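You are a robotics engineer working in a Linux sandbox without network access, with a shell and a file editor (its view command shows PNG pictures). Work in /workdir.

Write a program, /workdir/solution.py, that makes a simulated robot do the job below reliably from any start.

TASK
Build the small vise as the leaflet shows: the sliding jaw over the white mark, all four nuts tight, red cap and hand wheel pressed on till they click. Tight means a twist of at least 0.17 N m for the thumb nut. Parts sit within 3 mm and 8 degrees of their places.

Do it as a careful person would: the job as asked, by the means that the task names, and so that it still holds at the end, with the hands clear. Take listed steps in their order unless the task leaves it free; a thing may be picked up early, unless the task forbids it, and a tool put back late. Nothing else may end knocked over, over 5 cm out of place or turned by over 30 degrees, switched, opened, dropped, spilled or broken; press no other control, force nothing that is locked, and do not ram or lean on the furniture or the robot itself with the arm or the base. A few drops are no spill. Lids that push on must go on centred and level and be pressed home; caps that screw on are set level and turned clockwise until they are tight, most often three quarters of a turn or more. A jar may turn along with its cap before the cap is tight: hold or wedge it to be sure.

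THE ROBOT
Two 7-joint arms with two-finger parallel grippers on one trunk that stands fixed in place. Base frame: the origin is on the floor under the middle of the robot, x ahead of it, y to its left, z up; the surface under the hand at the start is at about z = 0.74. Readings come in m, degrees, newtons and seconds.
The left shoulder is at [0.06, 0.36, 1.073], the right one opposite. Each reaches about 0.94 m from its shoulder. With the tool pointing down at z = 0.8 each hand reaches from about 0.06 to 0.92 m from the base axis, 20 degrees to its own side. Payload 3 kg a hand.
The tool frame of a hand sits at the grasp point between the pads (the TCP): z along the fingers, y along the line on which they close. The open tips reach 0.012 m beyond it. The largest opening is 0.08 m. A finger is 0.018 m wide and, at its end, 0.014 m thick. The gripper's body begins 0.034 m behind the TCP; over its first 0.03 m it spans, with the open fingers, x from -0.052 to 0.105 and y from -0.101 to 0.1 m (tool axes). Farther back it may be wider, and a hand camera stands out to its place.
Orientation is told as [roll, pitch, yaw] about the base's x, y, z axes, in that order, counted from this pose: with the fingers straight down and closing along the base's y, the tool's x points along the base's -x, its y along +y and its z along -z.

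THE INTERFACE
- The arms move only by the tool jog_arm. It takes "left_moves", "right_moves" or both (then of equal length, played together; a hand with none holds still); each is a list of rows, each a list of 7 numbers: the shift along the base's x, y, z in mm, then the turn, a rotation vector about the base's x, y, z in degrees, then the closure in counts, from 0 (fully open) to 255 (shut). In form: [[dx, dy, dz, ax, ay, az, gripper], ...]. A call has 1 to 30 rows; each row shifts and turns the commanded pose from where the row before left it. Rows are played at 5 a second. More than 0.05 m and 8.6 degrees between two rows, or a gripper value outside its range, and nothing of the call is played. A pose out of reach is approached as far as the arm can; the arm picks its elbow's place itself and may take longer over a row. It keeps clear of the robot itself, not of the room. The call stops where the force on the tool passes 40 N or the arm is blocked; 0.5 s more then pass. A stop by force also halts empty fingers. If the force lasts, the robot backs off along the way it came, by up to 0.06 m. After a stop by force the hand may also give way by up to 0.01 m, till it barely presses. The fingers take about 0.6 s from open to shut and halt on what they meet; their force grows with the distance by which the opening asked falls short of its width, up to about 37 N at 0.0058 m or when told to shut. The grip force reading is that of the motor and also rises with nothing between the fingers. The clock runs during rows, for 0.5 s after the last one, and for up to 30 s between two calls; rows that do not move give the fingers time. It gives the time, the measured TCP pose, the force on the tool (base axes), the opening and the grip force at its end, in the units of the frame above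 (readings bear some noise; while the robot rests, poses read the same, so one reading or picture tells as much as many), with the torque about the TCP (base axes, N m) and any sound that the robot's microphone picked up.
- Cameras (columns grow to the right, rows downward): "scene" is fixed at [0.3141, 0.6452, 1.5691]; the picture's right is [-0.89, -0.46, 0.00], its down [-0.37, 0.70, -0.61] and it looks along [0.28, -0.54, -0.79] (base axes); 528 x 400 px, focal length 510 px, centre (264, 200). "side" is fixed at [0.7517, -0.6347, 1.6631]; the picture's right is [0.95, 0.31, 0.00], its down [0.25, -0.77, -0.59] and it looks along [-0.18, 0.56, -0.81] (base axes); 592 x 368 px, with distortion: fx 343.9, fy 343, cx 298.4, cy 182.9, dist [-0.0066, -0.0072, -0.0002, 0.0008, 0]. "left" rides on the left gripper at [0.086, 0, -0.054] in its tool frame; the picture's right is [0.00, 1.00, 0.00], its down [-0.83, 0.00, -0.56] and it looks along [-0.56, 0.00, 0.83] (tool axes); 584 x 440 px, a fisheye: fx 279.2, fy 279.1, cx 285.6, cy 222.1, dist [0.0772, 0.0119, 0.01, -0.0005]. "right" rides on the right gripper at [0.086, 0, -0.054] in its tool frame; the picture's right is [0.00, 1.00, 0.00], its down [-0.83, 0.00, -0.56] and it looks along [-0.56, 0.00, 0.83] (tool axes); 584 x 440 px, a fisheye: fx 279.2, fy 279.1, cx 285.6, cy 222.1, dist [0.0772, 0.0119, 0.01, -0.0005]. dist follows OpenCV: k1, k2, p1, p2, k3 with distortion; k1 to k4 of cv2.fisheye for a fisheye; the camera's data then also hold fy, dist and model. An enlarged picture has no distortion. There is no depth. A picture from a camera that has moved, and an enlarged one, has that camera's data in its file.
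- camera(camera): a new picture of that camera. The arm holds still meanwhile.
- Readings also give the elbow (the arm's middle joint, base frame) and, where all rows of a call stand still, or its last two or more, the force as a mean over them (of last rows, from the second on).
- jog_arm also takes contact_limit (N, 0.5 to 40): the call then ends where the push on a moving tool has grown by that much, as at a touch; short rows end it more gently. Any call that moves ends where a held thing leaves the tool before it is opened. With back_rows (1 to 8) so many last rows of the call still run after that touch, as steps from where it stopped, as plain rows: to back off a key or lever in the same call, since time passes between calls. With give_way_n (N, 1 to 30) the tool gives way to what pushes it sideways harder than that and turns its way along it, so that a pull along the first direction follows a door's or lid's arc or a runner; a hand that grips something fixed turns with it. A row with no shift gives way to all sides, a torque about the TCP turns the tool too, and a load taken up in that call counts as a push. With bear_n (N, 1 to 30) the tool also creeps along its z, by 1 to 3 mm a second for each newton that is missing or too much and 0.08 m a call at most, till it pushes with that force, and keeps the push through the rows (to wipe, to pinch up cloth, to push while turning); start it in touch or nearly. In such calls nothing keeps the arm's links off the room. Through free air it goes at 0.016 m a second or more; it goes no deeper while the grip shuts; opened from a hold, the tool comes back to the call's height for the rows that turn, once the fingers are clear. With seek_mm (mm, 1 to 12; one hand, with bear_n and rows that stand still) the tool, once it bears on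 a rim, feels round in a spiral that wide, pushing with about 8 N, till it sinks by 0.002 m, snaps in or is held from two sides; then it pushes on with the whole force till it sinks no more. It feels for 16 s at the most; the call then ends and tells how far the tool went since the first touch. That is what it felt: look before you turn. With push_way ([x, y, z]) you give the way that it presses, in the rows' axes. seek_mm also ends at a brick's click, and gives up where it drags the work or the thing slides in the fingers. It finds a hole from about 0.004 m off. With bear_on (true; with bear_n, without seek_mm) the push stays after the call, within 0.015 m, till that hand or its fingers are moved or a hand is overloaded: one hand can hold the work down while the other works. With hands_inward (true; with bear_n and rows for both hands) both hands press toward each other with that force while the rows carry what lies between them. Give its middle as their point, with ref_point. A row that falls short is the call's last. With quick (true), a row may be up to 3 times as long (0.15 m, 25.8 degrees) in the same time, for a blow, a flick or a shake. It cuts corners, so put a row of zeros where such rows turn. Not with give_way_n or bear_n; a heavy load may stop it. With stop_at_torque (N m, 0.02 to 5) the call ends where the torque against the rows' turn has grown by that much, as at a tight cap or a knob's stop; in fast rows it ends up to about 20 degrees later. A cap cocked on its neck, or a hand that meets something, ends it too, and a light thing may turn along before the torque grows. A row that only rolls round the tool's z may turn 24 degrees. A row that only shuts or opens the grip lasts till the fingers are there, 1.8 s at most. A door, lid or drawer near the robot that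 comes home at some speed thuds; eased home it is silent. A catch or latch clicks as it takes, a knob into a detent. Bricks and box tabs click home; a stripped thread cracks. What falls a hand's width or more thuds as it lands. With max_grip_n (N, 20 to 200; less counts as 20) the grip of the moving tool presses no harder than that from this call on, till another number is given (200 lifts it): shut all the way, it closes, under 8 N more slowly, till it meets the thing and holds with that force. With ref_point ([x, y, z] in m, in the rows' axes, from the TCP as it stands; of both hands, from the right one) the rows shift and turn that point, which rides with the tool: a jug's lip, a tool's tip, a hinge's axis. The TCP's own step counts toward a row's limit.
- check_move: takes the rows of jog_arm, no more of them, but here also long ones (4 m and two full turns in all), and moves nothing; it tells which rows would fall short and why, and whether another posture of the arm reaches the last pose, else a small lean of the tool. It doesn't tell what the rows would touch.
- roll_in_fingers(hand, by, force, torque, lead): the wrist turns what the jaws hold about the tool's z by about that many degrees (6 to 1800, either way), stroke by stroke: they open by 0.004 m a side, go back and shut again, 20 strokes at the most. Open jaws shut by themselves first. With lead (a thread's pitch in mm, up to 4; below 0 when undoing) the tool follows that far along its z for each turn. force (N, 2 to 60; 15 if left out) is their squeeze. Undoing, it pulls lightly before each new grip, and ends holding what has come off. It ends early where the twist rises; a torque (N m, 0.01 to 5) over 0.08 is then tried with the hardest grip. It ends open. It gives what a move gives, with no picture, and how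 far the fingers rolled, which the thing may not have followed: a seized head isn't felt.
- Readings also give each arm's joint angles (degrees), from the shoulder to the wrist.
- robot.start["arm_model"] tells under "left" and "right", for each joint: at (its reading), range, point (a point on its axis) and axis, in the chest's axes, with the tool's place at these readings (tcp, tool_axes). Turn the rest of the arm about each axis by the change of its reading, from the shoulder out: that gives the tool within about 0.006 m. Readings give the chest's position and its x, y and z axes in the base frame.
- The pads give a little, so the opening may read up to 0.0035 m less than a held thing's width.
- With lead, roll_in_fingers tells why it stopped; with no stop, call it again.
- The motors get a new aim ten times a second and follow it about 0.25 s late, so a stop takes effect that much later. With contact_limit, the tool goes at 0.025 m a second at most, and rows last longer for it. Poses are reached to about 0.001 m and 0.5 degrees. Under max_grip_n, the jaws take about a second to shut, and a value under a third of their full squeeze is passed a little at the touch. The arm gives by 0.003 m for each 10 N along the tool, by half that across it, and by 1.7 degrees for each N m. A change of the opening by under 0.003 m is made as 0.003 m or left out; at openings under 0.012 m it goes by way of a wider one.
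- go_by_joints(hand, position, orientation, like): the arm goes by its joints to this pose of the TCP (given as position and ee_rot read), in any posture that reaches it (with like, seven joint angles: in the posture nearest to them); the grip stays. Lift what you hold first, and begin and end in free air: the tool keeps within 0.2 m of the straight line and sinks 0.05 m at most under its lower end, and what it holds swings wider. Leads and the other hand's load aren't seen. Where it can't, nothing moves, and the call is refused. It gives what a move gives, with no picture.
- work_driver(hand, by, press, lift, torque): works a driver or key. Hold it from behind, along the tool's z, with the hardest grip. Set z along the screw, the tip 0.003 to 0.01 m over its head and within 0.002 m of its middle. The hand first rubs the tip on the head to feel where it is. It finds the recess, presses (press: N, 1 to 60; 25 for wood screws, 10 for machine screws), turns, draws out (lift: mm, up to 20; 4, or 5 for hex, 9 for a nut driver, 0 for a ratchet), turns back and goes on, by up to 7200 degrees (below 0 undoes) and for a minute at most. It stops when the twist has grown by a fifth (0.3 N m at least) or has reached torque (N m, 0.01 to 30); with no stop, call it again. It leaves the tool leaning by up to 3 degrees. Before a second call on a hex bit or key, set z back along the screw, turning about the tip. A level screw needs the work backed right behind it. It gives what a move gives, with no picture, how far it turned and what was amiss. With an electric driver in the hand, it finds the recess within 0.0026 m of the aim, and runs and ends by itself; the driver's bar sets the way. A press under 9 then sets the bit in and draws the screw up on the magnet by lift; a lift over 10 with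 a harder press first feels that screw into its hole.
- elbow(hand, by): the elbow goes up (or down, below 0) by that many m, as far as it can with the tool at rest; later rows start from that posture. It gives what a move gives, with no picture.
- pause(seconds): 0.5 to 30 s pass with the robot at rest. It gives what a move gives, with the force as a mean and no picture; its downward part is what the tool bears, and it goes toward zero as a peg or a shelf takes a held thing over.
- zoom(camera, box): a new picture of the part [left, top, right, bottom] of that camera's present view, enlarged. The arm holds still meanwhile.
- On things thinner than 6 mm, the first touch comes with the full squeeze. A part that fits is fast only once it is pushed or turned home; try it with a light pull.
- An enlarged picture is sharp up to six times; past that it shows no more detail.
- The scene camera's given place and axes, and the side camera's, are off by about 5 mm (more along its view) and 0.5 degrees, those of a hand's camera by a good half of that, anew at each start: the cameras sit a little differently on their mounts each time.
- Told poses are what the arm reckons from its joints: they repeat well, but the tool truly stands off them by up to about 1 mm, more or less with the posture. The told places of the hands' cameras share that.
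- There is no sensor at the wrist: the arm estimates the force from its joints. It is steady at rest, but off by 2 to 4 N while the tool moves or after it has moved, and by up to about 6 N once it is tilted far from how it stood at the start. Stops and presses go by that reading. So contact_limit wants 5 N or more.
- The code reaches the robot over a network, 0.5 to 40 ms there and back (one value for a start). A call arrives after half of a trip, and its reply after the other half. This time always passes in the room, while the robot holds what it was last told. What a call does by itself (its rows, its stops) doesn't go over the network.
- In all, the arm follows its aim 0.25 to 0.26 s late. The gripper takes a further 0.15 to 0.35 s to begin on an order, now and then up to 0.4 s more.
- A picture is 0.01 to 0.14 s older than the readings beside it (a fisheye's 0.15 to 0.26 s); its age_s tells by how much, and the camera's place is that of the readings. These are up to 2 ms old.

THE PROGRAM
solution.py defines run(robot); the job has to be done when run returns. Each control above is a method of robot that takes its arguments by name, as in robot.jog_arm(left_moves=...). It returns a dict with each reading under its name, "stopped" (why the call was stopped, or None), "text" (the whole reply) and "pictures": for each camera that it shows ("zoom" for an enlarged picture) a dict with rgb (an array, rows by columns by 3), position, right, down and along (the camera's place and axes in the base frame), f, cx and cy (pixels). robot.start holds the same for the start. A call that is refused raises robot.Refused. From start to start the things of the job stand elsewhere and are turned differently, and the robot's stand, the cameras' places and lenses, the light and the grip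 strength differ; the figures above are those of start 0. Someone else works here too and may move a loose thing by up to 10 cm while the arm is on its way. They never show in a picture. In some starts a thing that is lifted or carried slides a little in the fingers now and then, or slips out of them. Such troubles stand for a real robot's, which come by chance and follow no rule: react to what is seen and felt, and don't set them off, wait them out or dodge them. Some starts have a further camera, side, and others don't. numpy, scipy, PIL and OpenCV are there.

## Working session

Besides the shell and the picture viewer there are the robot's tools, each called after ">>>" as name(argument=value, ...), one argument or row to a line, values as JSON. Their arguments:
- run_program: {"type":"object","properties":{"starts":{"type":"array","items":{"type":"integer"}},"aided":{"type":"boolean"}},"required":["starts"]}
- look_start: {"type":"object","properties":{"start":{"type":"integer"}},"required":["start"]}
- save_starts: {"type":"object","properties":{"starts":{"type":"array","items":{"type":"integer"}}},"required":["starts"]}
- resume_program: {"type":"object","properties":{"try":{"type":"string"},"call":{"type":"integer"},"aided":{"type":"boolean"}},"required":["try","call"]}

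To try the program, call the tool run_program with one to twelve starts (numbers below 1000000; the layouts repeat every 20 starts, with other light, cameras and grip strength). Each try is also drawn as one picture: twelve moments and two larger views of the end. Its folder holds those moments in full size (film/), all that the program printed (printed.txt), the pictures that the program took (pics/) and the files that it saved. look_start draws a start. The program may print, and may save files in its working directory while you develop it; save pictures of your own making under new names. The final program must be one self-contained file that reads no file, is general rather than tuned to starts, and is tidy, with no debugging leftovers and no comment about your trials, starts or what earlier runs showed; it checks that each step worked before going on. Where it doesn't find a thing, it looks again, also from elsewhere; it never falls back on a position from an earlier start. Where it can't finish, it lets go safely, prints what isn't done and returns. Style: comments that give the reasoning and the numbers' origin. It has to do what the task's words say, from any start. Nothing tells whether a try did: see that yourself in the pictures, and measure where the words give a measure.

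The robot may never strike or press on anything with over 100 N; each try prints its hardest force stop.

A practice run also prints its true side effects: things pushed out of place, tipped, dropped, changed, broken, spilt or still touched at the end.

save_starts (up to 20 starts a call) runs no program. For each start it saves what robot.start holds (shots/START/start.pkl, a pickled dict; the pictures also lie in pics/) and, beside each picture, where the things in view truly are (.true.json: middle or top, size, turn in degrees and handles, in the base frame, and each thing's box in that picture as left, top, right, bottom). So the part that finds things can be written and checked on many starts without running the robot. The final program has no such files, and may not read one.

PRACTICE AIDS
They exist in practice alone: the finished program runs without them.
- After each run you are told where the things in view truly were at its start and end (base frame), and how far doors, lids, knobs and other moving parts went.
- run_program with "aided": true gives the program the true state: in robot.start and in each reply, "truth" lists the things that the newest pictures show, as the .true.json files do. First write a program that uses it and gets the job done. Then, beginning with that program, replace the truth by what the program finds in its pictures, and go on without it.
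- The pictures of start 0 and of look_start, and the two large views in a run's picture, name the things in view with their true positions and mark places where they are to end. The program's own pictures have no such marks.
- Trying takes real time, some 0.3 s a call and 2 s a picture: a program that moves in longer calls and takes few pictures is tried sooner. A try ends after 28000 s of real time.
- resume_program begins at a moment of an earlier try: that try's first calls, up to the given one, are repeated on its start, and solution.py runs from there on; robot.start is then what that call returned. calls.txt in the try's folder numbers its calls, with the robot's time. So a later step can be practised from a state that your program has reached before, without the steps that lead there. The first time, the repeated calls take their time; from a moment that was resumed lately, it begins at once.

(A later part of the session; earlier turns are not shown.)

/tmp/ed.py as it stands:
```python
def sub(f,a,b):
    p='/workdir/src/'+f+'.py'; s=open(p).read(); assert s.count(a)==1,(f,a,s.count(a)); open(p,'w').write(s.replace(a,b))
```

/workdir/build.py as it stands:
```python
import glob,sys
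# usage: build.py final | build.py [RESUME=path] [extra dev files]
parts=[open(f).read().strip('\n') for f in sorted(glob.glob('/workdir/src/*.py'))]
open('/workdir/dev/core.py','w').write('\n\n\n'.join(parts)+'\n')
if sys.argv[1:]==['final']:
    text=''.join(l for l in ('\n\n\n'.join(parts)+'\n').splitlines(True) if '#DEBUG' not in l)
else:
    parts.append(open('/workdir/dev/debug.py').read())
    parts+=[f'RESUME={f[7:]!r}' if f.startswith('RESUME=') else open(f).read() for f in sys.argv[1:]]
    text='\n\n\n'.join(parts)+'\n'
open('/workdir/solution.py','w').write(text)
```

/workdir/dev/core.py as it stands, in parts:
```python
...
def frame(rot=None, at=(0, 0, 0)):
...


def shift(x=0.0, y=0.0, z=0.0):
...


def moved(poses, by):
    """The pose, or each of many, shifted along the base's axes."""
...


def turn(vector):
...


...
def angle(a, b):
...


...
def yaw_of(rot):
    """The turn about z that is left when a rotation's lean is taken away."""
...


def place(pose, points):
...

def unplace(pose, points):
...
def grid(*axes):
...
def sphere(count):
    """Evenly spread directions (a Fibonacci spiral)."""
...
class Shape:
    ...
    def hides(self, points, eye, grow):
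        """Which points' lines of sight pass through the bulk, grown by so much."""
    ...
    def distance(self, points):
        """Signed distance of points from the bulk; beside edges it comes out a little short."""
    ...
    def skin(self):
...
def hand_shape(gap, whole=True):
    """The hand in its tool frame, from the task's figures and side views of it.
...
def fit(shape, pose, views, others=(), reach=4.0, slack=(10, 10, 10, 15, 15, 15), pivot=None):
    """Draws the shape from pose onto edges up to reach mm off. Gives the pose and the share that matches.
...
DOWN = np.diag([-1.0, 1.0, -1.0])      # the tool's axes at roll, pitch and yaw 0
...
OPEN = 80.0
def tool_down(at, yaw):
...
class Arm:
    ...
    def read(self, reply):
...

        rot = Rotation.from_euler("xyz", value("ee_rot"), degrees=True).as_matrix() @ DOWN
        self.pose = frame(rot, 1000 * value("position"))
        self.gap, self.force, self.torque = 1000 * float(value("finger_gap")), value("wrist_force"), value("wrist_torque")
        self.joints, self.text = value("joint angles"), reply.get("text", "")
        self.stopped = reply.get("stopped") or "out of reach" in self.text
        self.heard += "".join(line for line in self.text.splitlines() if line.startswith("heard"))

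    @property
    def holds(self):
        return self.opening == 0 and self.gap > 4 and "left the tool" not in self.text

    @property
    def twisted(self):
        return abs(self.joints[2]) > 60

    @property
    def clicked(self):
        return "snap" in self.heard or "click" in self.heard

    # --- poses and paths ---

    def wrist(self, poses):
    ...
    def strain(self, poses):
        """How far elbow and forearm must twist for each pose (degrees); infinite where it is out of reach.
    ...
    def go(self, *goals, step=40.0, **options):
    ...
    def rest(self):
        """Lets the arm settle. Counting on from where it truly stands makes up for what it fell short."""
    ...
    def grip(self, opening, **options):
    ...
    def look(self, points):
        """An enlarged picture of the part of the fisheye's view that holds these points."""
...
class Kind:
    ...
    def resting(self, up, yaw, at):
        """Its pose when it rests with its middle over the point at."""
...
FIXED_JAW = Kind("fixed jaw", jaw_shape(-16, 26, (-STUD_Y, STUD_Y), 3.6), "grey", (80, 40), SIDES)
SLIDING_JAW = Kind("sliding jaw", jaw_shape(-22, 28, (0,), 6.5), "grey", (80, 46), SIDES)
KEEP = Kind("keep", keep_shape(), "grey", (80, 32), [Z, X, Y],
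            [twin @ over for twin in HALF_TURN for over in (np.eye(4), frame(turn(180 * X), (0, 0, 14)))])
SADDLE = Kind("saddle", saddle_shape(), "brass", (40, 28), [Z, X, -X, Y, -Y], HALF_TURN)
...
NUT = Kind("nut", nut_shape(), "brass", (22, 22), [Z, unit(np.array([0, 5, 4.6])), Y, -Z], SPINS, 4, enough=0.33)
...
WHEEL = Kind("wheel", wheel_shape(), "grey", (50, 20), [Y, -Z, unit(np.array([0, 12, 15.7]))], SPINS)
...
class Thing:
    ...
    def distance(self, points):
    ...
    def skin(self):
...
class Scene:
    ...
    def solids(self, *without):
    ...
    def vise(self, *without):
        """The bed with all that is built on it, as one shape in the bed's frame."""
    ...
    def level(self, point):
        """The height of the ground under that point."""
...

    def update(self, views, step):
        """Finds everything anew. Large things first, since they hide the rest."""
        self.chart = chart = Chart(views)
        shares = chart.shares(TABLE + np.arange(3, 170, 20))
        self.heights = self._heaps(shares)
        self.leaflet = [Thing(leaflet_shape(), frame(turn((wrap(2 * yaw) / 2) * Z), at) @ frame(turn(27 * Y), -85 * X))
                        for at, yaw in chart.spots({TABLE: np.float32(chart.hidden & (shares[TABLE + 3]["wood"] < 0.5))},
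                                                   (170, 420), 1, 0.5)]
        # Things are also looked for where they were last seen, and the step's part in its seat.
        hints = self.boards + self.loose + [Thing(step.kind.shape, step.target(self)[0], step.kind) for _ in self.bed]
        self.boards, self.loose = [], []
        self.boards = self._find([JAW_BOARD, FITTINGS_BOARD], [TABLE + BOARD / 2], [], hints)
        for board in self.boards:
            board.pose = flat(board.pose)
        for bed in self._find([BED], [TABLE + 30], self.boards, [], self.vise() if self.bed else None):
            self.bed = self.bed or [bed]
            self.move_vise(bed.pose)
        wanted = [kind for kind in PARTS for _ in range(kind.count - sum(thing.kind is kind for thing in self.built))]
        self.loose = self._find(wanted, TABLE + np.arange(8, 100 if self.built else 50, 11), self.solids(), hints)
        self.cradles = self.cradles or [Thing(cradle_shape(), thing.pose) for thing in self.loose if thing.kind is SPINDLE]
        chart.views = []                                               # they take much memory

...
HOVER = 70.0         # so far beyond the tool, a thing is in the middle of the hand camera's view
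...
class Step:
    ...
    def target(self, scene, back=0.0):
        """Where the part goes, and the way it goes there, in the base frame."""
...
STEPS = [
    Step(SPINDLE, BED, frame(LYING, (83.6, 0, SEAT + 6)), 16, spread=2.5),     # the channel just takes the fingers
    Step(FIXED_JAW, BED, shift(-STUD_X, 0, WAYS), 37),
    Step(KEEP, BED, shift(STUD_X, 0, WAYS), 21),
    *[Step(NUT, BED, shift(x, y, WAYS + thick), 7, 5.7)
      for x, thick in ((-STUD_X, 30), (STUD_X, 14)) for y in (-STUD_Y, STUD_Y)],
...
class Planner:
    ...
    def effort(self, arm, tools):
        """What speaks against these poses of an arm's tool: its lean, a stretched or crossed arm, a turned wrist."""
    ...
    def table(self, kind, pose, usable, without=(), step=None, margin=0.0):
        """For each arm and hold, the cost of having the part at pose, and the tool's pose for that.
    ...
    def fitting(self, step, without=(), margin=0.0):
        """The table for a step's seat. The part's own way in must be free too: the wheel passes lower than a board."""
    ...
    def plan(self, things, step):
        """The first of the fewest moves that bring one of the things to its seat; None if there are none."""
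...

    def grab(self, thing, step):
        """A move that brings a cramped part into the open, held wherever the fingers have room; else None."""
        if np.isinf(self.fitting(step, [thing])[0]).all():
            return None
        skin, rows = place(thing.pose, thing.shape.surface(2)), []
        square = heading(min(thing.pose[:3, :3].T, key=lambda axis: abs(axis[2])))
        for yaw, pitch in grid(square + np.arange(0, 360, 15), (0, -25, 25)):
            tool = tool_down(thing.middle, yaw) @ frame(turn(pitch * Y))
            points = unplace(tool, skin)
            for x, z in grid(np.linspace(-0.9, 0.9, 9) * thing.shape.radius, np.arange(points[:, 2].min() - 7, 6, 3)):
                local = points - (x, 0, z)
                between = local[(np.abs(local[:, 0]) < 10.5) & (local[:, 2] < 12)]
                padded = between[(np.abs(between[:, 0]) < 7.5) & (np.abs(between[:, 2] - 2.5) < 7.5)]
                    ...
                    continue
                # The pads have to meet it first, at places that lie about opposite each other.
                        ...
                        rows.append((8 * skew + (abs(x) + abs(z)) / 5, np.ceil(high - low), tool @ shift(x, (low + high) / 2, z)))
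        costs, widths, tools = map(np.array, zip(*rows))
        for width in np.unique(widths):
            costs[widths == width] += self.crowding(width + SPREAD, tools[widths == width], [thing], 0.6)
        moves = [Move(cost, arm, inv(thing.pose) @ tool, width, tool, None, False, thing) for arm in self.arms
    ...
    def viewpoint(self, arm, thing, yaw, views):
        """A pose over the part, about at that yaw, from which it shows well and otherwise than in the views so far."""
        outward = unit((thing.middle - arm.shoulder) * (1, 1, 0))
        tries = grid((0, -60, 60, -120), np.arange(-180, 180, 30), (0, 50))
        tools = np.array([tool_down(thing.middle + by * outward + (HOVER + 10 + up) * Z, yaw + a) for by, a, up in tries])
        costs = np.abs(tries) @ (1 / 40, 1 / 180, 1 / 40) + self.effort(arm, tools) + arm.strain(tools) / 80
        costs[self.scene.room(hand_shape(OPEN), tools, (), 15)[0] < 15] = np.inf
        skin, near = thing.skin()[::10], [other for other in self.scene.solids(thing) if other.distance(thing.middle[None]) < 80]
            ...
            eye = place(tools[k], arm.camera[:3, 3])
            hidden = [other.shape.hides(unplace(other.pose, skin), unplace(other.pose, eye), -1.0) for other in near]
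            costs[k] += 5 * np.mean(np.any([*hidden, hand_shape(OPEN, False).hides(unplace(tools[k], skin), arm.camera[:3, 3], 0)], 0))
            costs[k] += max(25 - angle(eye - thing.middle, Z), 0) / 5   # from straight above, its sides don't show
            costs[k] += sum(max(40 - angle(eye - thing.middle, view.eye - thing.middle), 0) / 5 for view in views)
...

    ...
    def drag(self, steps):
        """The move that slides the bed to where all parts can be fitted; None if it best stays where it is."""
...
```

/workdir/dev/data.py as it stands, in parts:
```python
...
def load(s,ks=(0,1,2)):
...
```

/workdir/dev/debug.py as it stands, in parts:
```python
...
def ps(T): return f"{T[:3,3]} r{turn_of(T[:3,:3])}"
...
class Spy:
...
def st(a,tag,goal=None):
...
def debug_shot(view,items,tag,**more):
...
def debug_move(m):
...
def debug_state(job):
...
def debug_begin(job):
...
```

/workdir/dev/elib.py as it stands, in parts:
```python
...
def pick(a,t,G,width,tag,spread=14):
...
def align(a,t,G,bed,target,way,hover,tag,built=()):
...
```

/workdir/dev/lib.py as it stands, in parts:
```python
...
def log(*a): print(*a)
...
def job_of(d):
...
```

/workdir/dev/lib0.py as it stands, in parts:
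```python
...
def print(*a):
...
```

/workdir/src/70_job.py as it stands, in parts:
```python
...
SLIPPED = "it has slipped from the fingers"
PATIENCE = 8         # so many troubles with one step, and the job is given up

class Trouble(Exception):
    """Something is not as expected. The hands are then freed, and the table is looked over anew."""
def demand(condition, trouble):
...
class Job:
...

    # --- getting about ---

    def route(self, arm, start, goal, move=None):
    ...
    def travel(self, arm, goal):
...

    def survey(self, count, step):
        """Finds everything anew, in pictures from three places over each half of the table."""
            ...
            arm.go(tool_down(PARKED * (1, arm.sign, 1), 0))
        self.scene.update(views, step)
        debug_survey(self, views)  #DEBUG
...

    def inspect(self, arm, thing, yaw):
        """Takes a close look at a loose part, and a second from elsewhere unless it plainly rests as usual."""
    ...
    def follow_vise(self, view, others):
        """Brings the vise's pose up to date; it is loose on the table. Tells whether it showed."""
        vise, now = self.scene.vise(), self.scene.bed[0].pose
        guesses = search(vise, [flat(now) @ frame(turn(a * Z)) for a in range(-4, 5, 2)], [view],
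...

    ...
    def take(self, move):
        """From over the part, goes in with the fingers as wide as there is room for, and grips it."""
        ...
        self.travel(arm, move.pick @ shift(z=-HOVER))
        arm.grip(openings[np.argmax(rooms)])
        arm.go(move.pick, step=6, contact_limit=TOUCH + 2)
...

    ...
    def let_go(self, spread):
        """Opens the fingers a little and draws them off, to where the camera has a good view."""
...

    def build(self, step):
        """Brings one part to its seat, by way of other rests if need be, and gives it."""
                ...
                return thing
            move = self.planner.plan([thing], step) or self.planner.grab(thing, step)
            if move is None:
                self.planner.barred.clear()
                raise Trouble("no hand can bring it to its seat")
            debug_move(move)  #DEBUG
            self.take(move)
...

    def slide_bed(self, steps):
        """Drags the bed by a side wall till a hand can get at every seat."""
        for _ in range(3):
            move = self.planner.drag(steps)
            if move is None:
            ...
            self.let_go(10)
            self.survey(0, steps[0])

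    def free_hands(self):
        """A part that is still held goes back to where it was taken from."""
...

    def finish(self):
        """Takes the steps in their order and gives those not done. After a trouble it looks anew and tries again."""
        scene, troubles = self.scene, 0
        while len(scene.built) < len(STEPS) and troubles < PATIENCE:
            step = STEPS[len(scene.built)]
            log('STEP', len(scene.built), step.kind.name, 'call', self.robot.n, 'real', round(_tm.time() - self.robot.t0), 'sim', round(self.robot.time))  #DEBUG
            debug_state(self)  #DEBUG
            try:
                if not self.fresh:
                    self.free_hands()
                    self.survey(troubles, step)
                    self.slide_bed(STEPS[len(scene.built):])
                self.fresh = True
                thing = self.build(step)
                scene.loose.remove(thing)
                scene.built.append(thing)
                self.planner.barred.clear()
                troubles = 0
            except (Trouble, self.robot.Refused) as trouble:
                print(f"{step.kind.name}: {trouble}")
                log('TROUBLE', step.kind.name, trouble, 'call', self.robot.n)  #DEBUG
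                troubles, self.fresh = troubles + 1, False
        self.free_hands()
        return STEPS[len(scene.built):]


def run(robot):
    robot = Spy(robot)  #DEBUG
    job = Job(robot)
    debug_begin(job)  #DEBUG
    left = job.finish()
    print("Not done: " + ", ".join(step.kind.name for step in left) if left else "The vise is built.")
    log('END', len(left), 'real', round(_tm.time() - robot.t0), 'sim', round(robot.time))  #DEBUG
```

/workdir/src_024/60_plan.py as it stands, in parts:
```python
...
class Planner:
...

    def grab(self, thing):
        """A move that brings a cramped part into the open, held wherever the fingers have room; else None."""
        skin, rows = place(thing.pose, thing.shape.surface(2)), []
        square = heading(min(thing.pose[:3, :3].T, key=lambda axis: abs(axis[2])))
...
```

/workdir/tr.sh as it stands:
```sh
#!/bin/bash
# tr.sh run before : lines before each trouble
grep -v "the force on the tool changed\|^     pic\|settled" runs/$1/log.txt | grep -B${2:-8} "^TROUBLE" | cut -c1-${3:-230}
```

```bash
cd /workdir; awk '/STEP 1 /{f=1} f' runs/025_start17/log.txt | cut -c1-330 | head -24; echo; awk '/STEP 2 /{f=1} f' runs/025_start15/log.txt | cut -c1-420 | head -24; ls runs/025_start17 runs/025_start15 | tr '\n' ' '
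```

```text
STEP 1 fixed jaw call 90 real 257 sim 112
TROUBLE fixed jaw it is no longer where it was seen call 90
STEP 1 fixed jaw call 90 real 257 sim 112
SURVEY bed[491  10 780]/0/0.75 fittings board[ 438 -284  748]/0/0.83 jaw board[440 265 748]/0/0.79 nut[ 364 -264  764]/0/0.76 nut[ 553 -222  765]/1/0.74 nut[ 446 -252  766]/1/0.71 keep[316 179 763]/0/0.88 nut[ 306 -237  750]/46/0.65 saddle[401 154 791]/0/0.77 fixed jaw[317 339 772]/0/0.76 sliding jaw[370 257 772]/1/0.74 cap[ 338
TROUBLE fixed jaw it is no longer where it was seen call 144
STEP 1 fixed jaw call 144 real 339 sim 148
SURVEY bed[491  10 778]/0/0.75 fittings board[ 438 -284  748]/0/0.87 jaw board[440 266 748]/0/0.71 nut[ 364 -265  765]/3/0.76 nut[ 305 -237  750]/46/0.72 nut[ 553 -221  763]/0/0.70 nut[ 447 -251  763]/1/0.70 fixed jaw[317 341 772]/1/0.84 sliding jaw[371 260 771]/0/0.79 keep[317 180 763]/0/0.75 saddle[400 155 789]/0/0.75 face[452
TROUBLE fixed jaw it is no longer where it was seen call 196
STEP 1 fixed jaw call 196 real 445 sim 194
SURVEY bed[490  10 780]/0/0.75 fittings board[ 438 -284  748]/0/0.87 jaw board[440 266 748]/0/0.76 nut[ 553 -221  764]/0/0.76 nut[ 363 -264  765]/1/0.75 nut[ 447 -252  764]/1/0.71 sliding jaw[371 259 772]/1/0.79 keep[317 180 764]/0/0.79 fixed jaw[317 341 772]/0/0.75 saddle[400 155 790]/0/0.75 face[448 332 769]/1/0.71 face[453 25
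TROUBLE fixed jaw it is no longer where it was seen call 248
STEP 1 fixed jaw call 248 real 530 sim 253
SURVEY bed[491  10 779]/0/0.75 fittings board[ 438 -284  748]/0/0.86 jaw board[440 265 748]/0/0.81 nut[ 364 -264  765]/0/0.76 nut[ 553 -221  765]/1/0.75 nut[ 446 -252  766]/1/0.73 keep[316 180 763]/0/0.86 nut[ 306 -238  751]/46/0.63 sliding jaw[370 258 772]/1/0.80 saddle[400 154 791]/0/0.78 fixed jaw[317 339 773]/0/0.76 cap[ 338
TROUBLE fixed jaw it is no longer where it was seen call 300
STEP 1 fixed jaw call 300 real 599 sim 295
SURVEY bed[490  10 779]/0/0.75 fittings board[ 438 -284  748]/0/0.87 jaw board[440 266 748]/0/0.70 nut[ 364 -264  765]/2/0.75 nut[ 553 -221  763]/0/0.71 nut[ 305 -238  751]/46/0.70 nut[ 447 -252  764]/1/0.70 fixed jaw[317 341 772]/1/0.83 sliding jaw[371 260 771]/0/0.78 keep[317 180 763]/0/0.74 saddle[400 155 790]/0/0.74 cap[ 338
TROUBLE fixed jaw it is no longer where it was seen call 352
STEP 1 fixed jaw call 352 real 676 sim 336
SURVEY bed[490  10 780]/0/0.75 fittings board[ 438 -284  748]/0/0.87 jaw board[440 265 748]/0/0.75 nut[ 553 -221  764]/1/0.77 nut[ 363 -265  765]/1/0.74 nut[ 447 -252  764]/1/0.71 sliding jaw[370 259 772]/1/0.79 keep[317 179 764]/0/0.78 fixed jaw[317 340 772]/0/0.74 saddle[400 154 790]/0/0.73 face[447 332 768]/0/0.71 face[452 25
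TROUBLE fixed jaw it is no longer where it was seen call 404
STEP 1 fixed jaw call 404 real 759 sim 390
SURVEY bed[491  10 779]/0/0.75 fittings board[ 438 -284  748]/0/0.86 jaw board[440 265 748]/0/0.82 nut[ 364 -264  765]/0/0.76 nut[ 553 -221  765]/1/0.74 nut[ 446 -252  766]/1/0.74 keep[316 179 763]/0/0.84 nut[ 306 -238  751]/46/0.62 fixed jaw[317 339 772]/0/0.78 sliding jaw[370 258 772]/1/0.77 saddle[401 154 791]/0/0.76 cap[ 338
TROUBLE fixed jaw it is no longer where it was seen call 456
END 12 real 835 sim 433

STEP 2 keep call 117 real 322 sim 160
   inspect keep moved [ 0.65  0.33 -1.3 ] axis 0.9 up 1.4 share 0.71
     pic 10
   settled True [481.9  203.9  756.03] r[ 0.01 -0.2  84.67]
 move left keep final cost 1.2 w 32 hold [ 0.   0.  13.5] pick [481.87 203.87 769.53] 0 put [726.83  10.67 796.41] 0
   # 124 jog_arm stopped in row 12 (left hand): the force on the tool changed by as much as was asked; the commanded pose now lies on the row's line, as far along as the tool got  
  gripped n 125 pos [481.9 203.8 782.8] off [ 0.03 -0.07 13.27] [ 0.13 -0.29  0.04] F [ 1.1 -2.4  1.2] T [ 0.32  0.17 -0.03] gap 48.0
TROUBLE keep the fingers met something call 125
STEP 2 keep call 125 real 334 sim 174
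SURVEY bed[642   1 780]/0/0.70 jaw board[580 301 748]/0/0.90 fittings board[ 575 -235  748]/0/0.80 nut[ 675 -147  765]/1/0.76 nut[ 628 -355  748]/179/0.75 nut[ 694 -326  747]/0/0.71 keep[522 235 764]/1/0.84 cap[ 454 -245  765]/1/0.83 nut[ 609 -134  754]/90/0.60 sliding jaw[510 296 772]/0/0.73 saddle[584 205 791]/0/0.70 face[620 271 770]/1/0.68 face[730 256 754]/0/0.67 wheel[ 657 -271  776]/90/0.61
   inspect keep moved [ 1.47  0.07 -1.37] axis 1.3 up 1.8 share 0.79
     pic 11
   settled True [523.78 235.22 756.24] r[ 0.   -0.08 86.23]
TROUBLE keep no hand can bring it to its seat call 186
STEP 2 keep call 186 real 416 sim 235
SURVEY bed[642   1 780]/0/0.70 fittings board[ 575 -236  748]/0/0.87 jaw board[581 300 748]/0/0.86 nut[ 627 -356  749]/179/0.72 nut[ 675 -148  765]/1/0.72 cap[ 453 -246  765]/0/0.85 nut[ 694 -327  747]/0/0.65 sliding jaw[511 295 772]/0/0.78 nut[ 609 -133  752]/89/0.60 face[730 255 753]/0/0.76 keep[523 235 763]/1/0.75 saddle[584 205 790]/0/0.72 face[620 271 769]/0/0.68 wheel[ 658 -271  775]/90/0.61
   inspect keep moved [ 0.6   0.41 -0.4 ] axis 1.1 up 1.7 share 0.79
     pic 12
   settled True [523.49 235.05 756.14] r[-0.01 -0.09 86.27]
TROUBLE keep no hand can bring it to its seat call 243
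STEP 2 keep call 243 real 494 sim 295
SURVEY bed[642   1 780]/0/0.70 jaw board[581 300 748]/0/0.92 fittings board[ 575 -236  748]/0/0.82 nut[ 675 -148  765]/0/0.76 nut[ 627 -356  749]/179/0.75 cap[ 454 -246  764]/0/0.88 nut[ 694 -326  748]/0/0.63 keep[523 235 763]/0/0.76 sliding jaw[511 295 772]/0/0.75 nut[ 609 -134  753]/90/0.55 saddle[584 205 790]/0/0.68 face[620 271 769]/1/0.68 face[730 256 754]/0/0.67 wheel[ 657 -271  776]/90/0.61
   inspect keep moved [ 0.57  0.18 -0.14] axis 1.4 up 1.7 share 0.81
     pic 13
runs/025_start15: calls.txt d001_inspect.jpg d001_inspect.pkl d002_inspect.jpg d002_inspect.pkl d003_sight.jpg d003_sight.pkl d004_sight.jpg d004_sight.pkl d005_check.jpg d005_check.pkl d006_inspect.jpg d006_inspect.pkl d007_sight.jpg d007_sight.pkl d008_sight.jpg d008_sight.pkl d009_check.jpg d009_check.pkl d010_inspect.jpg d010_inspect.pkl d011_inspect.jpg d011_inspect.pkl d012_inspect.jpg d012_inspect.pkl d013_inspect.jpg d013_inspect.pkl d014_inspect.jpg d014_inspect.pkl d015_inspect.jpg d015_inspect.pkl d016_inspect.jpg d016_inspect.pkl d017_inspect.jpg d017_inspect.pkl film film.png log.txt pics printed.txt solution.py state117.pkl state125.pkl state186.pkl state243.pkl state300.pkl state357.pkl state414.pkl state471.pkl state90.pkl survey182.pkl survey239.pkl survey296.pkl survey353.pkl survey410.pkl survey467.pkl survey524.pkl survey58.pkl  runs/025_start17: calls.txt d001_inspect.jpg d001_inspect.pkl d002_inspect.jpg d002_inspect.pkl d003_sight.jpg d003_sight.pkl d004_sight.jpg d004_sight.pkl d005_check.jpg d005_check.pkl film film.png log.txt pics printed.txt solution.py state144.pkl state196.pkl state248.pkl state300.pkl state352.pkl state404.pkl state90.pkl survey144.pkl survey196.pkl survey248.pkl survey300.pkl survey352.pkl survey404.pkl survey456.pkl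 survey58.pkl 
```

```bash
cd /workdir && for s in 8 12 16 5; do echo == $s; ./tr.sh 025_start$s 5 330; done; grep -h "route" runs/025*/log.txt | head -20
```

```text
== 8
STEP 1 fixed jaw call 214 real 473 sim 249
   inspect fixed jaw moved [ 1.17 -1.12  0.15] axis 0.1 up 32.0 share 0.85
   inspect fixed jaw moved [ 1.49 -0.92  0.08] axis 0.3 up 32.2 share 0.83
 move right fixed jaw final cost 5.6 w 34 hold [ 1.  0. 24.] pick [327.14 222.59 770.48] 32 put [ 424.5  -124.88  805.86] 0
   # 223 jog_arm right hand out of reach, approached as far as the arm can: row 17 (row 17: the arm would meet the other arm; short by 0.003 m and 6.0 degrees) [-15.0, -28.5, -8.1, 142.6, -4.2, 65.7, -20.3] [55.0, 41.4, 23.4, 98.5, -53.3, 61.6, 37.2]
TROUBLE fixed jaw the arm was stopped on its way call 223
--
 move right nut REGRASP cost 27.2 w 24 hold [ 0.   -2.39 -1.58] pick [ 479.06 -556.32  756.63] 20 put [ 490.   -267.86  756.3 ] 50
  gripped n 453 pos [ 479.2 -556.5  756.5] off [ 0.14 -0.18 -0.13] [ 0.13  0.14 -0.43] F [ 0.7  1.  -2.6] T [-0.25  0.26  0.  ] gap 23.0
  set down n 456 pos [ 490.5 -267.7  759.3] off [0.5 0.1 0. ] [-0.1  -0.19 -0.03] F [-2.4  2.5 -0.7] T [-0.13  0.1   0.03] gap 22.9
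   inspect nut moved [ -5.56 -16.77  -2.59] axis 48.4 up 85.9 share 0.08
   inspect nut moved [ -5.64 -16.86  -2.47] axis 48.3 up 86.0 share 0.07
TROUBLE nut it is no longer where it was seen call 468
== 12
STEP 6 nut call 302 real 1222 sim 968
   inspect nut moved [ 0.78 -0.21 -0.24] axis 2.3 up 43.7 share 0.66
   inspect nut moved [ 0.96 -0.56 -0.25] axis 1.8 up 44.0 share 0.66
 move right nut REGRASP cost 13.3 w 24 hold [ 0.   -3.38 11.23] pick [ 399.57 -364.51  755.55] 23 put [409.25   0.75 755.66] 13
  gripped n 314 pos [ 406.5 -364.1  771.3] off [ 6.93  0.41 15.75] [-0.18 -0.1  -0.12] F [0.1 2.4 1.2] T [-0.21 -0.08  0.2 ] gap 29.1
TROUBLE nut the fingers met something call 314
== 16
  gripped n 320 pos [ 514.1 -442.2  758.7] off [-0.   -0.78  0.96] [0.03 0.34 0.03] F [-2.3 -1.7  1.6] T [ 0.1  -0.3   0.21] gap 24.1
  set down n 323 pos [510.6  -0.7 759.6] off [-0.14  0.04  0.16] [-0.08 -0.08 -0.1 ] F [-1.7 -2.   2.9] T [-0.11 -0.29 -0.06] gap 23.9
   inspect nut moved [ 7.8  -6.71 -2.63] axis 47.5 up 0.3 share 0.57
 move left nut final cost 0.5 w 24 hold [ 0.   0.  13.6] pick [517.97  -6.68 753.62] 0 put [574.99 -86.77 815.67] 0
  gripped n 336 pos [518.3  -6.3 756.7] off [0.33 0.38 3.08] [0.31 0.08 0.01] F [-1.2 -0.5 -1.5] T [ 0.03 -0.01  0.14] gap 29.3
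TROUBLE nut the fingers met something call 336
== 5
STEP 3 nut call 144 real 361 sim 190
   inspect nut moved [ 0.29 -0.57 -1.32] axis 0.8 up 0.0 share 0.71
 move right nut final cost 0.9 w 24 hold [ 0.   0.  13.6] pick [ 448.43 -259.07  769.49] 0 put [389.33   5.92 831.7 ] 0
  gripped n 155 pos [ 448.3 -258.7  770.7] off [-0.13  0.37  1.21] [-0.24  0.19  0.24] F [ 0.6 -0.1  0.3] T [-0.04  0.14  0.02] gap 23.4
   # 156 jog_arm stopped in row 5 (right hand): the held thing left the tool; the commanded pose is now the measured one  
TROUBLE nut it has slipped from the fingers call 156
--
SURVEY bed[456  65 779]/0/0.75 jaw board[408 316 748]/0/0.95 fittings board[ 457 -228  748]/0/0.89 nut[ 448 -258  763]/0/0.78 nut[ 348 -243  764]/0/0.78 nut[ 453 -105  749]/179/0.73 nut[ 293 -304  748]/180/0.73 cap[ 506 -327  748]/0/0.80 saddle[438 264 790]/0/0.76 face[583 373 753]/0/0.73 sliding jaw[338 303 771]/0/0.73 face[438
   inspect nut moved [-0.1  -1.12  0.  ] axis 0.3 up 0.1 share 0.73
 move right nut final cost 0.9 w 24 hold [ 0.   0.  13.6] pick [ 448.1  -258.76  769.61] 0 put [390.2    6.02 830.8 ] 0
  gripped n 223 pos [ 448.2 -258.9  770.7] off [ 0.1  -0.14  1.09] [ 0.09 -0.15  0.13] F [ 0.4 -0.5  0.7] T [-0.03  0.18 -0.08] gap 23.7
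   # 225 jog_arm heard: thud | stopped in row 13 (right hand): the held thing left the tool; the commanded pose is now the measured one  
TROUBLE nut it has slipped from the fingers call 225
--
right_elbow: 
  gripped n 396 pos [ 456.7 -106.2  755.1] off [ 0.27 -0.33 -0.96] [ 0.   -0.21  0.03] F [-2.1  0.7  7. ] T [ 0.06 -0.42 -0.15] gap 24.0
  set down n 399 pos [448.8 -85.9 759.8] off [-1.2   0.12 -0.46] [-0.1   0.15  0.03] F [-0.8  1.7 -0.2] T [-0.21 -0.02 -0.02] gap 24.0
   inspect nut moved [ -1.9  -16.42  -0.68] axis 156.0 up 84.1 share 0.1
   inspect nut moved [ -4.63 -16.95  -1.6 ] axis 119.8 up 70.3 share 0.12
TROUBLE nut it is no longer where it was seen call 413
--
   inspect nut moved [ 0.2  -0.64 -0.47] axis 0.7 up 44.2 share 0.61
   inspect nut moved [ 0.22 -0.63 -0.53] axis 1.2 up 43.7 share 0.7
 move right nut REGRASP cost 6.0 w 24 hold [ 0.   -5.79 16.89] pick [ 440.98 -108.05  761.08] 7 put [455.79 -80.   756.89] 40
  gripped n 480 pos [ 441.1 -108.8  761.7] off [ 0.12 -0.75  0.62] [ 0.34 -0.07  0.07] F [0.2 0.3 1.4] T [-0.2   0.16  0.08] gap 23.4
   # 482 jog_arm stopped in row 7 (right hand): the held thing left the tool; the commanded pose is now the measured one  
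TROUBLE nut it has slipped from the fingers call 482
--
 move left nut REGRASP cost 24.1 w 24 hold [ 0.   -3.5  -1.06] pick [ 291.1  -300.95  756.09] 30 put [450.   -87.   757.16] 40
  gripped n 617 pos [ 292.2 -301.3  756.9] off [ 1.1  -0.35  0.81] [ 0.28 -0.03  0.05] F [ 0.6 -0.3  3.6] T [0.19 0.05 0.03] gap 23.7
  set down n 620 pos [449.9 -87.7 759.8] off [-0.1   0.33 -0.1 ] [-0.2  -0.31  0.14] F [-0.4  0.7 -1.1] T [0.04 0.01 0.05] gap 23.7
   inspect nut moved [ -1.53 -16.9   -1.33] axis 32.3 up 83.5 share 0.11
   inspect nut moved [ -1.5  -16.83  -1.26] axis 31.9 up 82.8 share 0.1
TROUBLE nut it is no longer where it was seen call 634
```

```bash
cd /workdir && cat > /tmp/e3.py <<'E'
exec(open('/tmp/ed.py').read())
sub('60_plan','''        tries = grid((0, -60, 60, -120), np.arange(-180, 180, 30), (0, 50))
        tools = np.array([tool_down(thing.middle + by * outward + (HOVER + 10 + up) * Z, yaw + a) for by, a, up in tries])
        costs = np.abs(tries) @ (1 / 40, 1 / 180, 1 / 40) + self.effort(arm, tools) + arm.strain(tools) / 80
''','''        tries = grid((0, -60, 60, -120), np.arange(-180, 180, 30), (0, 50), (0, 25))
        tools = np.array([frame(turn(lean * np.cross(Z, outward)), thing.middle + by * outward)
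                          @ tool_down((HOVER + 10 + up) * Z, yaw + a) for by, a, up, lean in tries])
        costs = np.abs(tries) @ (1 / 40, 1 / 180, 1 / 40, 1 / 25) + self.effort(arm, tools) + arm.strain(tools) / 80
''')
sub('60_plan','''            hidden = [other.shape.hides(unplace(other.pose, skin), unplace(other.pose, eye), -1.0) for other in near]
            costs[k] += 5 * np.mean(np.any([*hidden, hand_shape(OPEN, False).hides(unplace(tools[k], skin), arm.camera[:3, 3], 0)], 0))
''','''            local = unplace(tools[k] @ arm.camera, skin)
            hidden = [other.shape.hides(unplace(other.pose, skin), unplace(other.pose, eye), -1.0) for other in near]
            hidden.append(hand_shape(OPEN, False).hides(unplace(tools[k], skin), arm.camera[:3, 3], 0))
            hidden.append((np.abs(local[:, :2]) > (1.3, 0.85) * local[:, 2:]).any(1))      # beyond the picture's edges
            costs[k] += 8 * np.mean(np.any(hidden, 0))
''')
sub('60_plan','''    def grab(self, thing, step):
        """A move that brings a cramped part into the open, held wherever the fingers have room; else None."""
        if np.isinf(self.fitting(step, [thing])[0]).all():
            return None
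''','''    def grab(self, thing):
        """A move that brings a cramped part into the open, held wherever the fingers have room; else None."""
''')
sub('60_plan','''        costs, widths, tools = map(np.array, zip(*rows))
        for width in np.unique(widths):
            costs[widths == width] +=''','''        if not rows:
            return None
        costs, widths, tools = map(np.array, zip(*rows))
        for width in np.unique(widths):
            costs[widths == width] +=''')
sub('50_scene','''    def update(self, views, step):''','''    def update(self, views, steps):''')
sub('50_scene','''and the step's part in its seat.
        hints = self.boards + self.loose + [Thing(step.kind.shape, step.target(self)[0], step.kind) for _ in self.bed]''','''and the next step's part in its seat.
        hints = self.boards + self.loose
        hints += [Thing(step.kind.shape, step.target(self)[0], step.kind) for step in steps[:1] if self.bed]''')
sub('70_job','def survey(self, count, step):','def survey(self, count):')
sub('70_job','self.scene.update(views, step)','self.scene.update(views, self.steps)')
sub('70_job','''    # --- getting about ---
''','''    @property
    def steps(self):
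        """Those that are still to be done."""
        return STEPS[len(self.scene.built):]

    # --- getting about ---
''')
sub('70_job','vise, now = self.scene.vise(), self.scene.bed[0].pose','vise, now = self.scene.vise(*others), self.scene.bed[0].pose')
sub('70_job','arm.grip(openings[np.argmax(rooms)])','arm.grip(openings[np.argmax(rooms + openings / 50)])')
sub('70_job','''            move = self.planner.plan([thing], step) or self.planner.grab(thing, step)
            if move is None:
                self.planner.barred.clear()
                raise Trouble("no hand can bring it to its seat")
''','''            move = self.planner.plan([thing], step) or self.make_room(thing, step)
''')
sub('70_job','''    def build(self, step):''','''    def make_room(self, thing, step):
        """Gives a move that brings a cramped part into the open, or else takes one of its neighbours away."""
        planner = self.planner
        if np.isfinite(planner.fitting(step, [thing])[0]).any():
            gaps = {other: thing.distance(other.skin()).min() for other in self.scene.loose}
            for other in sorted(gaps, key=gaps.get):
                move = gaps[other] < 60 and planner.grab(other)
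                if move and other is not thing:
                    self.inspect(move.arm, other, yaw_of(move.pick[:3, :3] @ DOWN))
                    move = planner.grab(other)
                if move:
                    return move
        planner.barred.clear()
        raise Trouble("no hand can bring it to its seat")

    def build(self, step):''')
sub('70_job','''    def slide_bed(self, steps):''','''    def align(self):
        """Fitting the last parts may have pushed the sliding jaw off the mark; it is led back by its cap."""
        scene = self.scene
        riders = {thing: step for thing, step in zip(scene.built, STEPS) if {step.kind, step.host} & {SADDLE, SLIDING_JAW}}
        saddle, jaw, cap, _ = riders
        for _ in range(4):
            move = self.planner.plan([cap], riders[cap])
            demand(move and move.final, "no hand can get at the cap")
            arm = move.arm
            self.travel(arm, self.planner.viewpoint(arm, jaw, yaw_of(move.pick[:3, :3] @ DOWN), []))
            view = arm.look(place(jaw.pose, jaw.shape.corners)[:, None] + 50 * sphere(8))
            demand(self.follow_vise(view, list(riders)), "the vise is no longer where it was seen")
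            pose, share = max((fit(jaw.shape, jaw.pose @ shift(x), [view], scene.solids(jaw), 2, (2, 1, 0.4, 0.3, 0.3, 2))
                               for x in range(-6, 7, 2)), key=second)
            demand(share > jaw.kind.enough, "it is not in sight")
            along, mark = scene.bed[0].pose[:3, 0], riders[saddle].target(scene)[0]
            off = (pose - mark)[:3, 3] @ along
            log('   align', round(off, 2), round(share, 2), ps(inv(mark) @ pose))  #DEBUG
            debug_shot(view, [(jaw.shape, pose, scene.solids(jaw)), (scene.vise(*riders), scene.bed[0].pose, list(riders))], 'align', kind='jaw')  #DEBUG
            if abs(off) < 1.2:                                         # the task allows 3
                return
            for thing, step in riders.items():
                thing.pose = moved(mark, off * along) if thing is saddle else step.target(scene)[0]
            move.pick = moved(move.pick, (cap.pose - move.pick @ inv(move.hold))[:3, 3])
            self.take(move)
            goal = moved(arm.aim, -off * along)
            for _ in range(2):                                         # the arm gives under the jaw's friction
                arm.go(goal, step=1)
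                arm.rest()
            st(arm, '  led', goal)  #DEBUG
            self.let_go(10)
        raise Trouble("it does not stay over the mark")

    def slide_bed(self):''')
sub('70_job','self.planner.drag(steps)','self.planner.drag(self.steps)')
sub('70_job','self.survey(0, steps[0])','self.survey(0)')
s=open('/workdir/src/70_job.py').read()
s=s[:s.index('    def finish(self):')]+'''    def finish(self):
        """Takes the steps in their order; after a trouble it looks anew and tries again. Tells whether all is done."""
        scene, troubles = self.scene, 0
        while troubles < PATIENCE:
            name = self.steps[0].kind.name if self.steps else SLIDING_JAW.name
            log('STEP', len(scene.built), name, 'call', self.robot.n, 'real', round(_tm.time() - self.robot.t0), 'sim', round(self.robot.time))  #DEBUG
            debug_state(self)  #DEBUG
            try:
                if not self.fresh:
                    self.free_hands()
                    self.survey(troubles)
                    self.slide_bed()
                if not self.steps:
                    self.align()
                    return True
                thing = self.build(self.steps[0])
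                scene.loose.remove(thing)
                scene.built.append(thing)
                self.planner.barred.clear()
                troubles, self.fresh = 0, thing.kind is not WHEEL      # the push on the wheel may slide the vise
            except (Trouble, self.robot.Refused) as trouble:
                print(f"{name}: {trouble}")
                log('TROUBLE', name, trouble, 'call', self.robot.n)  #DEBUG
                troubles, self.fresh = troubles + 1, False
        return False


def run(robot):
    robot = Spy(robot)  #DEBUG
    job = Job(robot)
    debug_begin(job)  #DEBUG
    done = job.finish()
    job.free_hands()
    undone = [step.kind.name for step in job.steps] or ["the sliding jaw's place over the mark"]
    print("The vise is built." if done else "Not done: " + ", ".join(undone))
    log('END', done, 'real', round(_tm.time() - robot.t0), 'sim', round(robot.time))  #DEBUG
'''
s=s.replace("PATIENCE = 8         #","PATIENCE = 12        #")
open('/workdir/src/70_job.py','w').write(s)
E
python /tmp/e3.py && python build.py && cat > /tmp/c.py <<'E'
exec(open('/workdir/dev/lib.py').read())
import time
d=pickle.load(open('/workdir/runs/025_start15/state186.pkl','rb')); job=job_of(d); sc=job.scene; pl=job.planner; st=STEPS[2]
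th=[x for x in sc.loose if x.kind is st.kind][0]
job.inspect=lambda *a:None
t=time.time(); m=job.make_room(th,st); debug_move(m); print(time.time()-t)
m.thing.pose=m.put@inv(m.hold); debug_move(pl.plan([th],st))
d=pickle.load(open('/workdir/runs/025_start17/state144.pkl','rb')); job=job_of(d); sc=job.scene; pl=job.planner; st=STEPS[1]
th=[x for x in sc.loose if x.kind is st.kind][0]
m=pl.plan([th],st); debug_move(m); t=time.time(); v=pl.viewpoint(m.arm,th,yaw_of(m.pick[:3,:3]@DOWN),[]); print(ps(v),angle(v[:3,2],-Z),time.time()-t)
# near-shoulder zone
sc.loose=[th]; rng=np.random.default_rng(0)
for kind,k in ((FIXED_JAW,1),(KEEP,2),(NUT,3)):
  if k>1: sc.built.append(Thing(STEPS[k-1].kind.shape,STEPS[k-1].target(sc)[0],STEPS[k-1].kind))
  for x,y in ((290,360),(320,300),(320,420),(350,360),(860,360),(800,0),(300,0)):
    out=''
    for yaw in (0,45,90,135,180,270):
        th=Thing(kind.shape,kind.resting(Z,yaw,np.array([x,y,sc.level(np.array([x,y,740.]))])),kind); sc.loose=[th]; sc.leaflet=[]
        m=pl.plan([th],STEPS[k]); tag='' 
        if m is None: m=pl.grab(th); tag='G'
        if m is None: out+=' NONE'; continue
        v=pl.viewpoint(m.arm,th,yaw_of(m.pick[:3,:3]@DOWN),[])
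        out+=f" {tag}{m.arm.side[0]}{m.cost:.0f}{'' if m.final else '*'}{'' if v is not None else 'NOVIEW'}"
        if kind is NUT: break
    print(kind.name,x,y,out,flush=True)
E
OMP_NUM_THREADS=1 timeout 560 python /tmp/c.py
```

```text
 move left saddle REGRASP cost 0.7 w 44.0 hold [-0.   0.  35.5] pick [583.75 205.34 794.05] 0 put [470.   120.   775.51] 0
3.1352274417877197Traceback (most recent call last):
  File "/tmp/c.py", line 7, in <module>
    m.thing.pose=m.put@inv(m.hold); debug_move(pl.plan([th],st))
                                    ~~~~~~~~~~^^^^^^^^^^^^^^^^^^
  File "<string>", line 37, in debug_move
AttributeError: 'NoneType' object has no attribute 'arm'
```

```bash
cd /workdir && cat > /tmp/e4.py <<'E'
exec(open('/tmp/ed.py').read())
sub('70_job','''            gaps = {other: thing.distance(other.skin()).min() for other in self.scene.loose}
            for other in sorted(gaps, key=gaps.get):
                move = gaps[other] < 60 and planner.grab(other)
''','''            near = [other for other in self.scene.loose if other is not thing and thing.distance(other.skin()).min() < 60]
            near.sort(key=lambda other: planner.table(thing.kind, thing.pose, True, [thing, other])[0].min())
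            for other in [thing, *near]:
                move = planner.grab(other)
''')
E
python /tmp/e4.py && python build.py && sed -i 's/^m.thing.pose=m.put@inv(m.hold); debug_move(pl.plan(\[th\],st))/m.thing.pose=m.put@inv(m.hold); m=pl.plan([th],st); print(m and m.cost)/' /tmp/c.py && OMP_NUM_THREADS=1 timeout 560 python /tmp/c.py
```

```text
 move left sliding jaw REGRASP cost 2.8 w 43.0 hold [-0.99  0.01 28.08] pick [510.13 291.58 785.29] 0 put [469.89 115.99 768.15] 0
2.41409969329834
1.0652645757908625
 move left fixed jaw final cost 4.8 w 34 hold [ 1.  -1.5 23.6] pick [315.12 335.35 780.89] 30 put [431.22  67.24 806.41] 30
[350.62 336.51 844.8 ] r[ -97.49 -124.36   19.32] 25.000000000245663 0.07813620567321777
fixed jaw 290 360  Gr9* l7 l4 r10 Gr9* l4
fixed jaw 320 300  r5 l3 l3 l4 r6 l3
fixed jaw 320 420  l15 l14 l7 l5 l15 l4
fixed jaw 350 360  l6 l4 l2 l3 l5 l2
fixed jaw 860 360  l3 l3 l3 l5 Gl3* l3
fixed jaw 800 0  r6 l5 l5 r5 r8 r5
fixed jaw 300 0  l2 l2 l3 l3 l2 l3
keep 290 360  NONE Gl6* l6 r22* NONE l6
keep 320 300  r5 l4 l4 l5 r5 l4
keep 320 420  l18 l13 l5 l7 l18 l5
keep 350 360  l6 l5 l3 l5 l6 l3
keep 860 360  l3 l3 l3 l3 l3 l3
keep 800 0  r7 l6 r5 r5 r7 r5
keep 300 0  r2 r2 r2 r2 r2 r2
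nut 290 360  l8*
nut 320 300  l6*
nut 320 420  l7*
nut 350 360  l5*
nut 860 360  l3
nut 800 0  r6*
nut 300 0  l2
```

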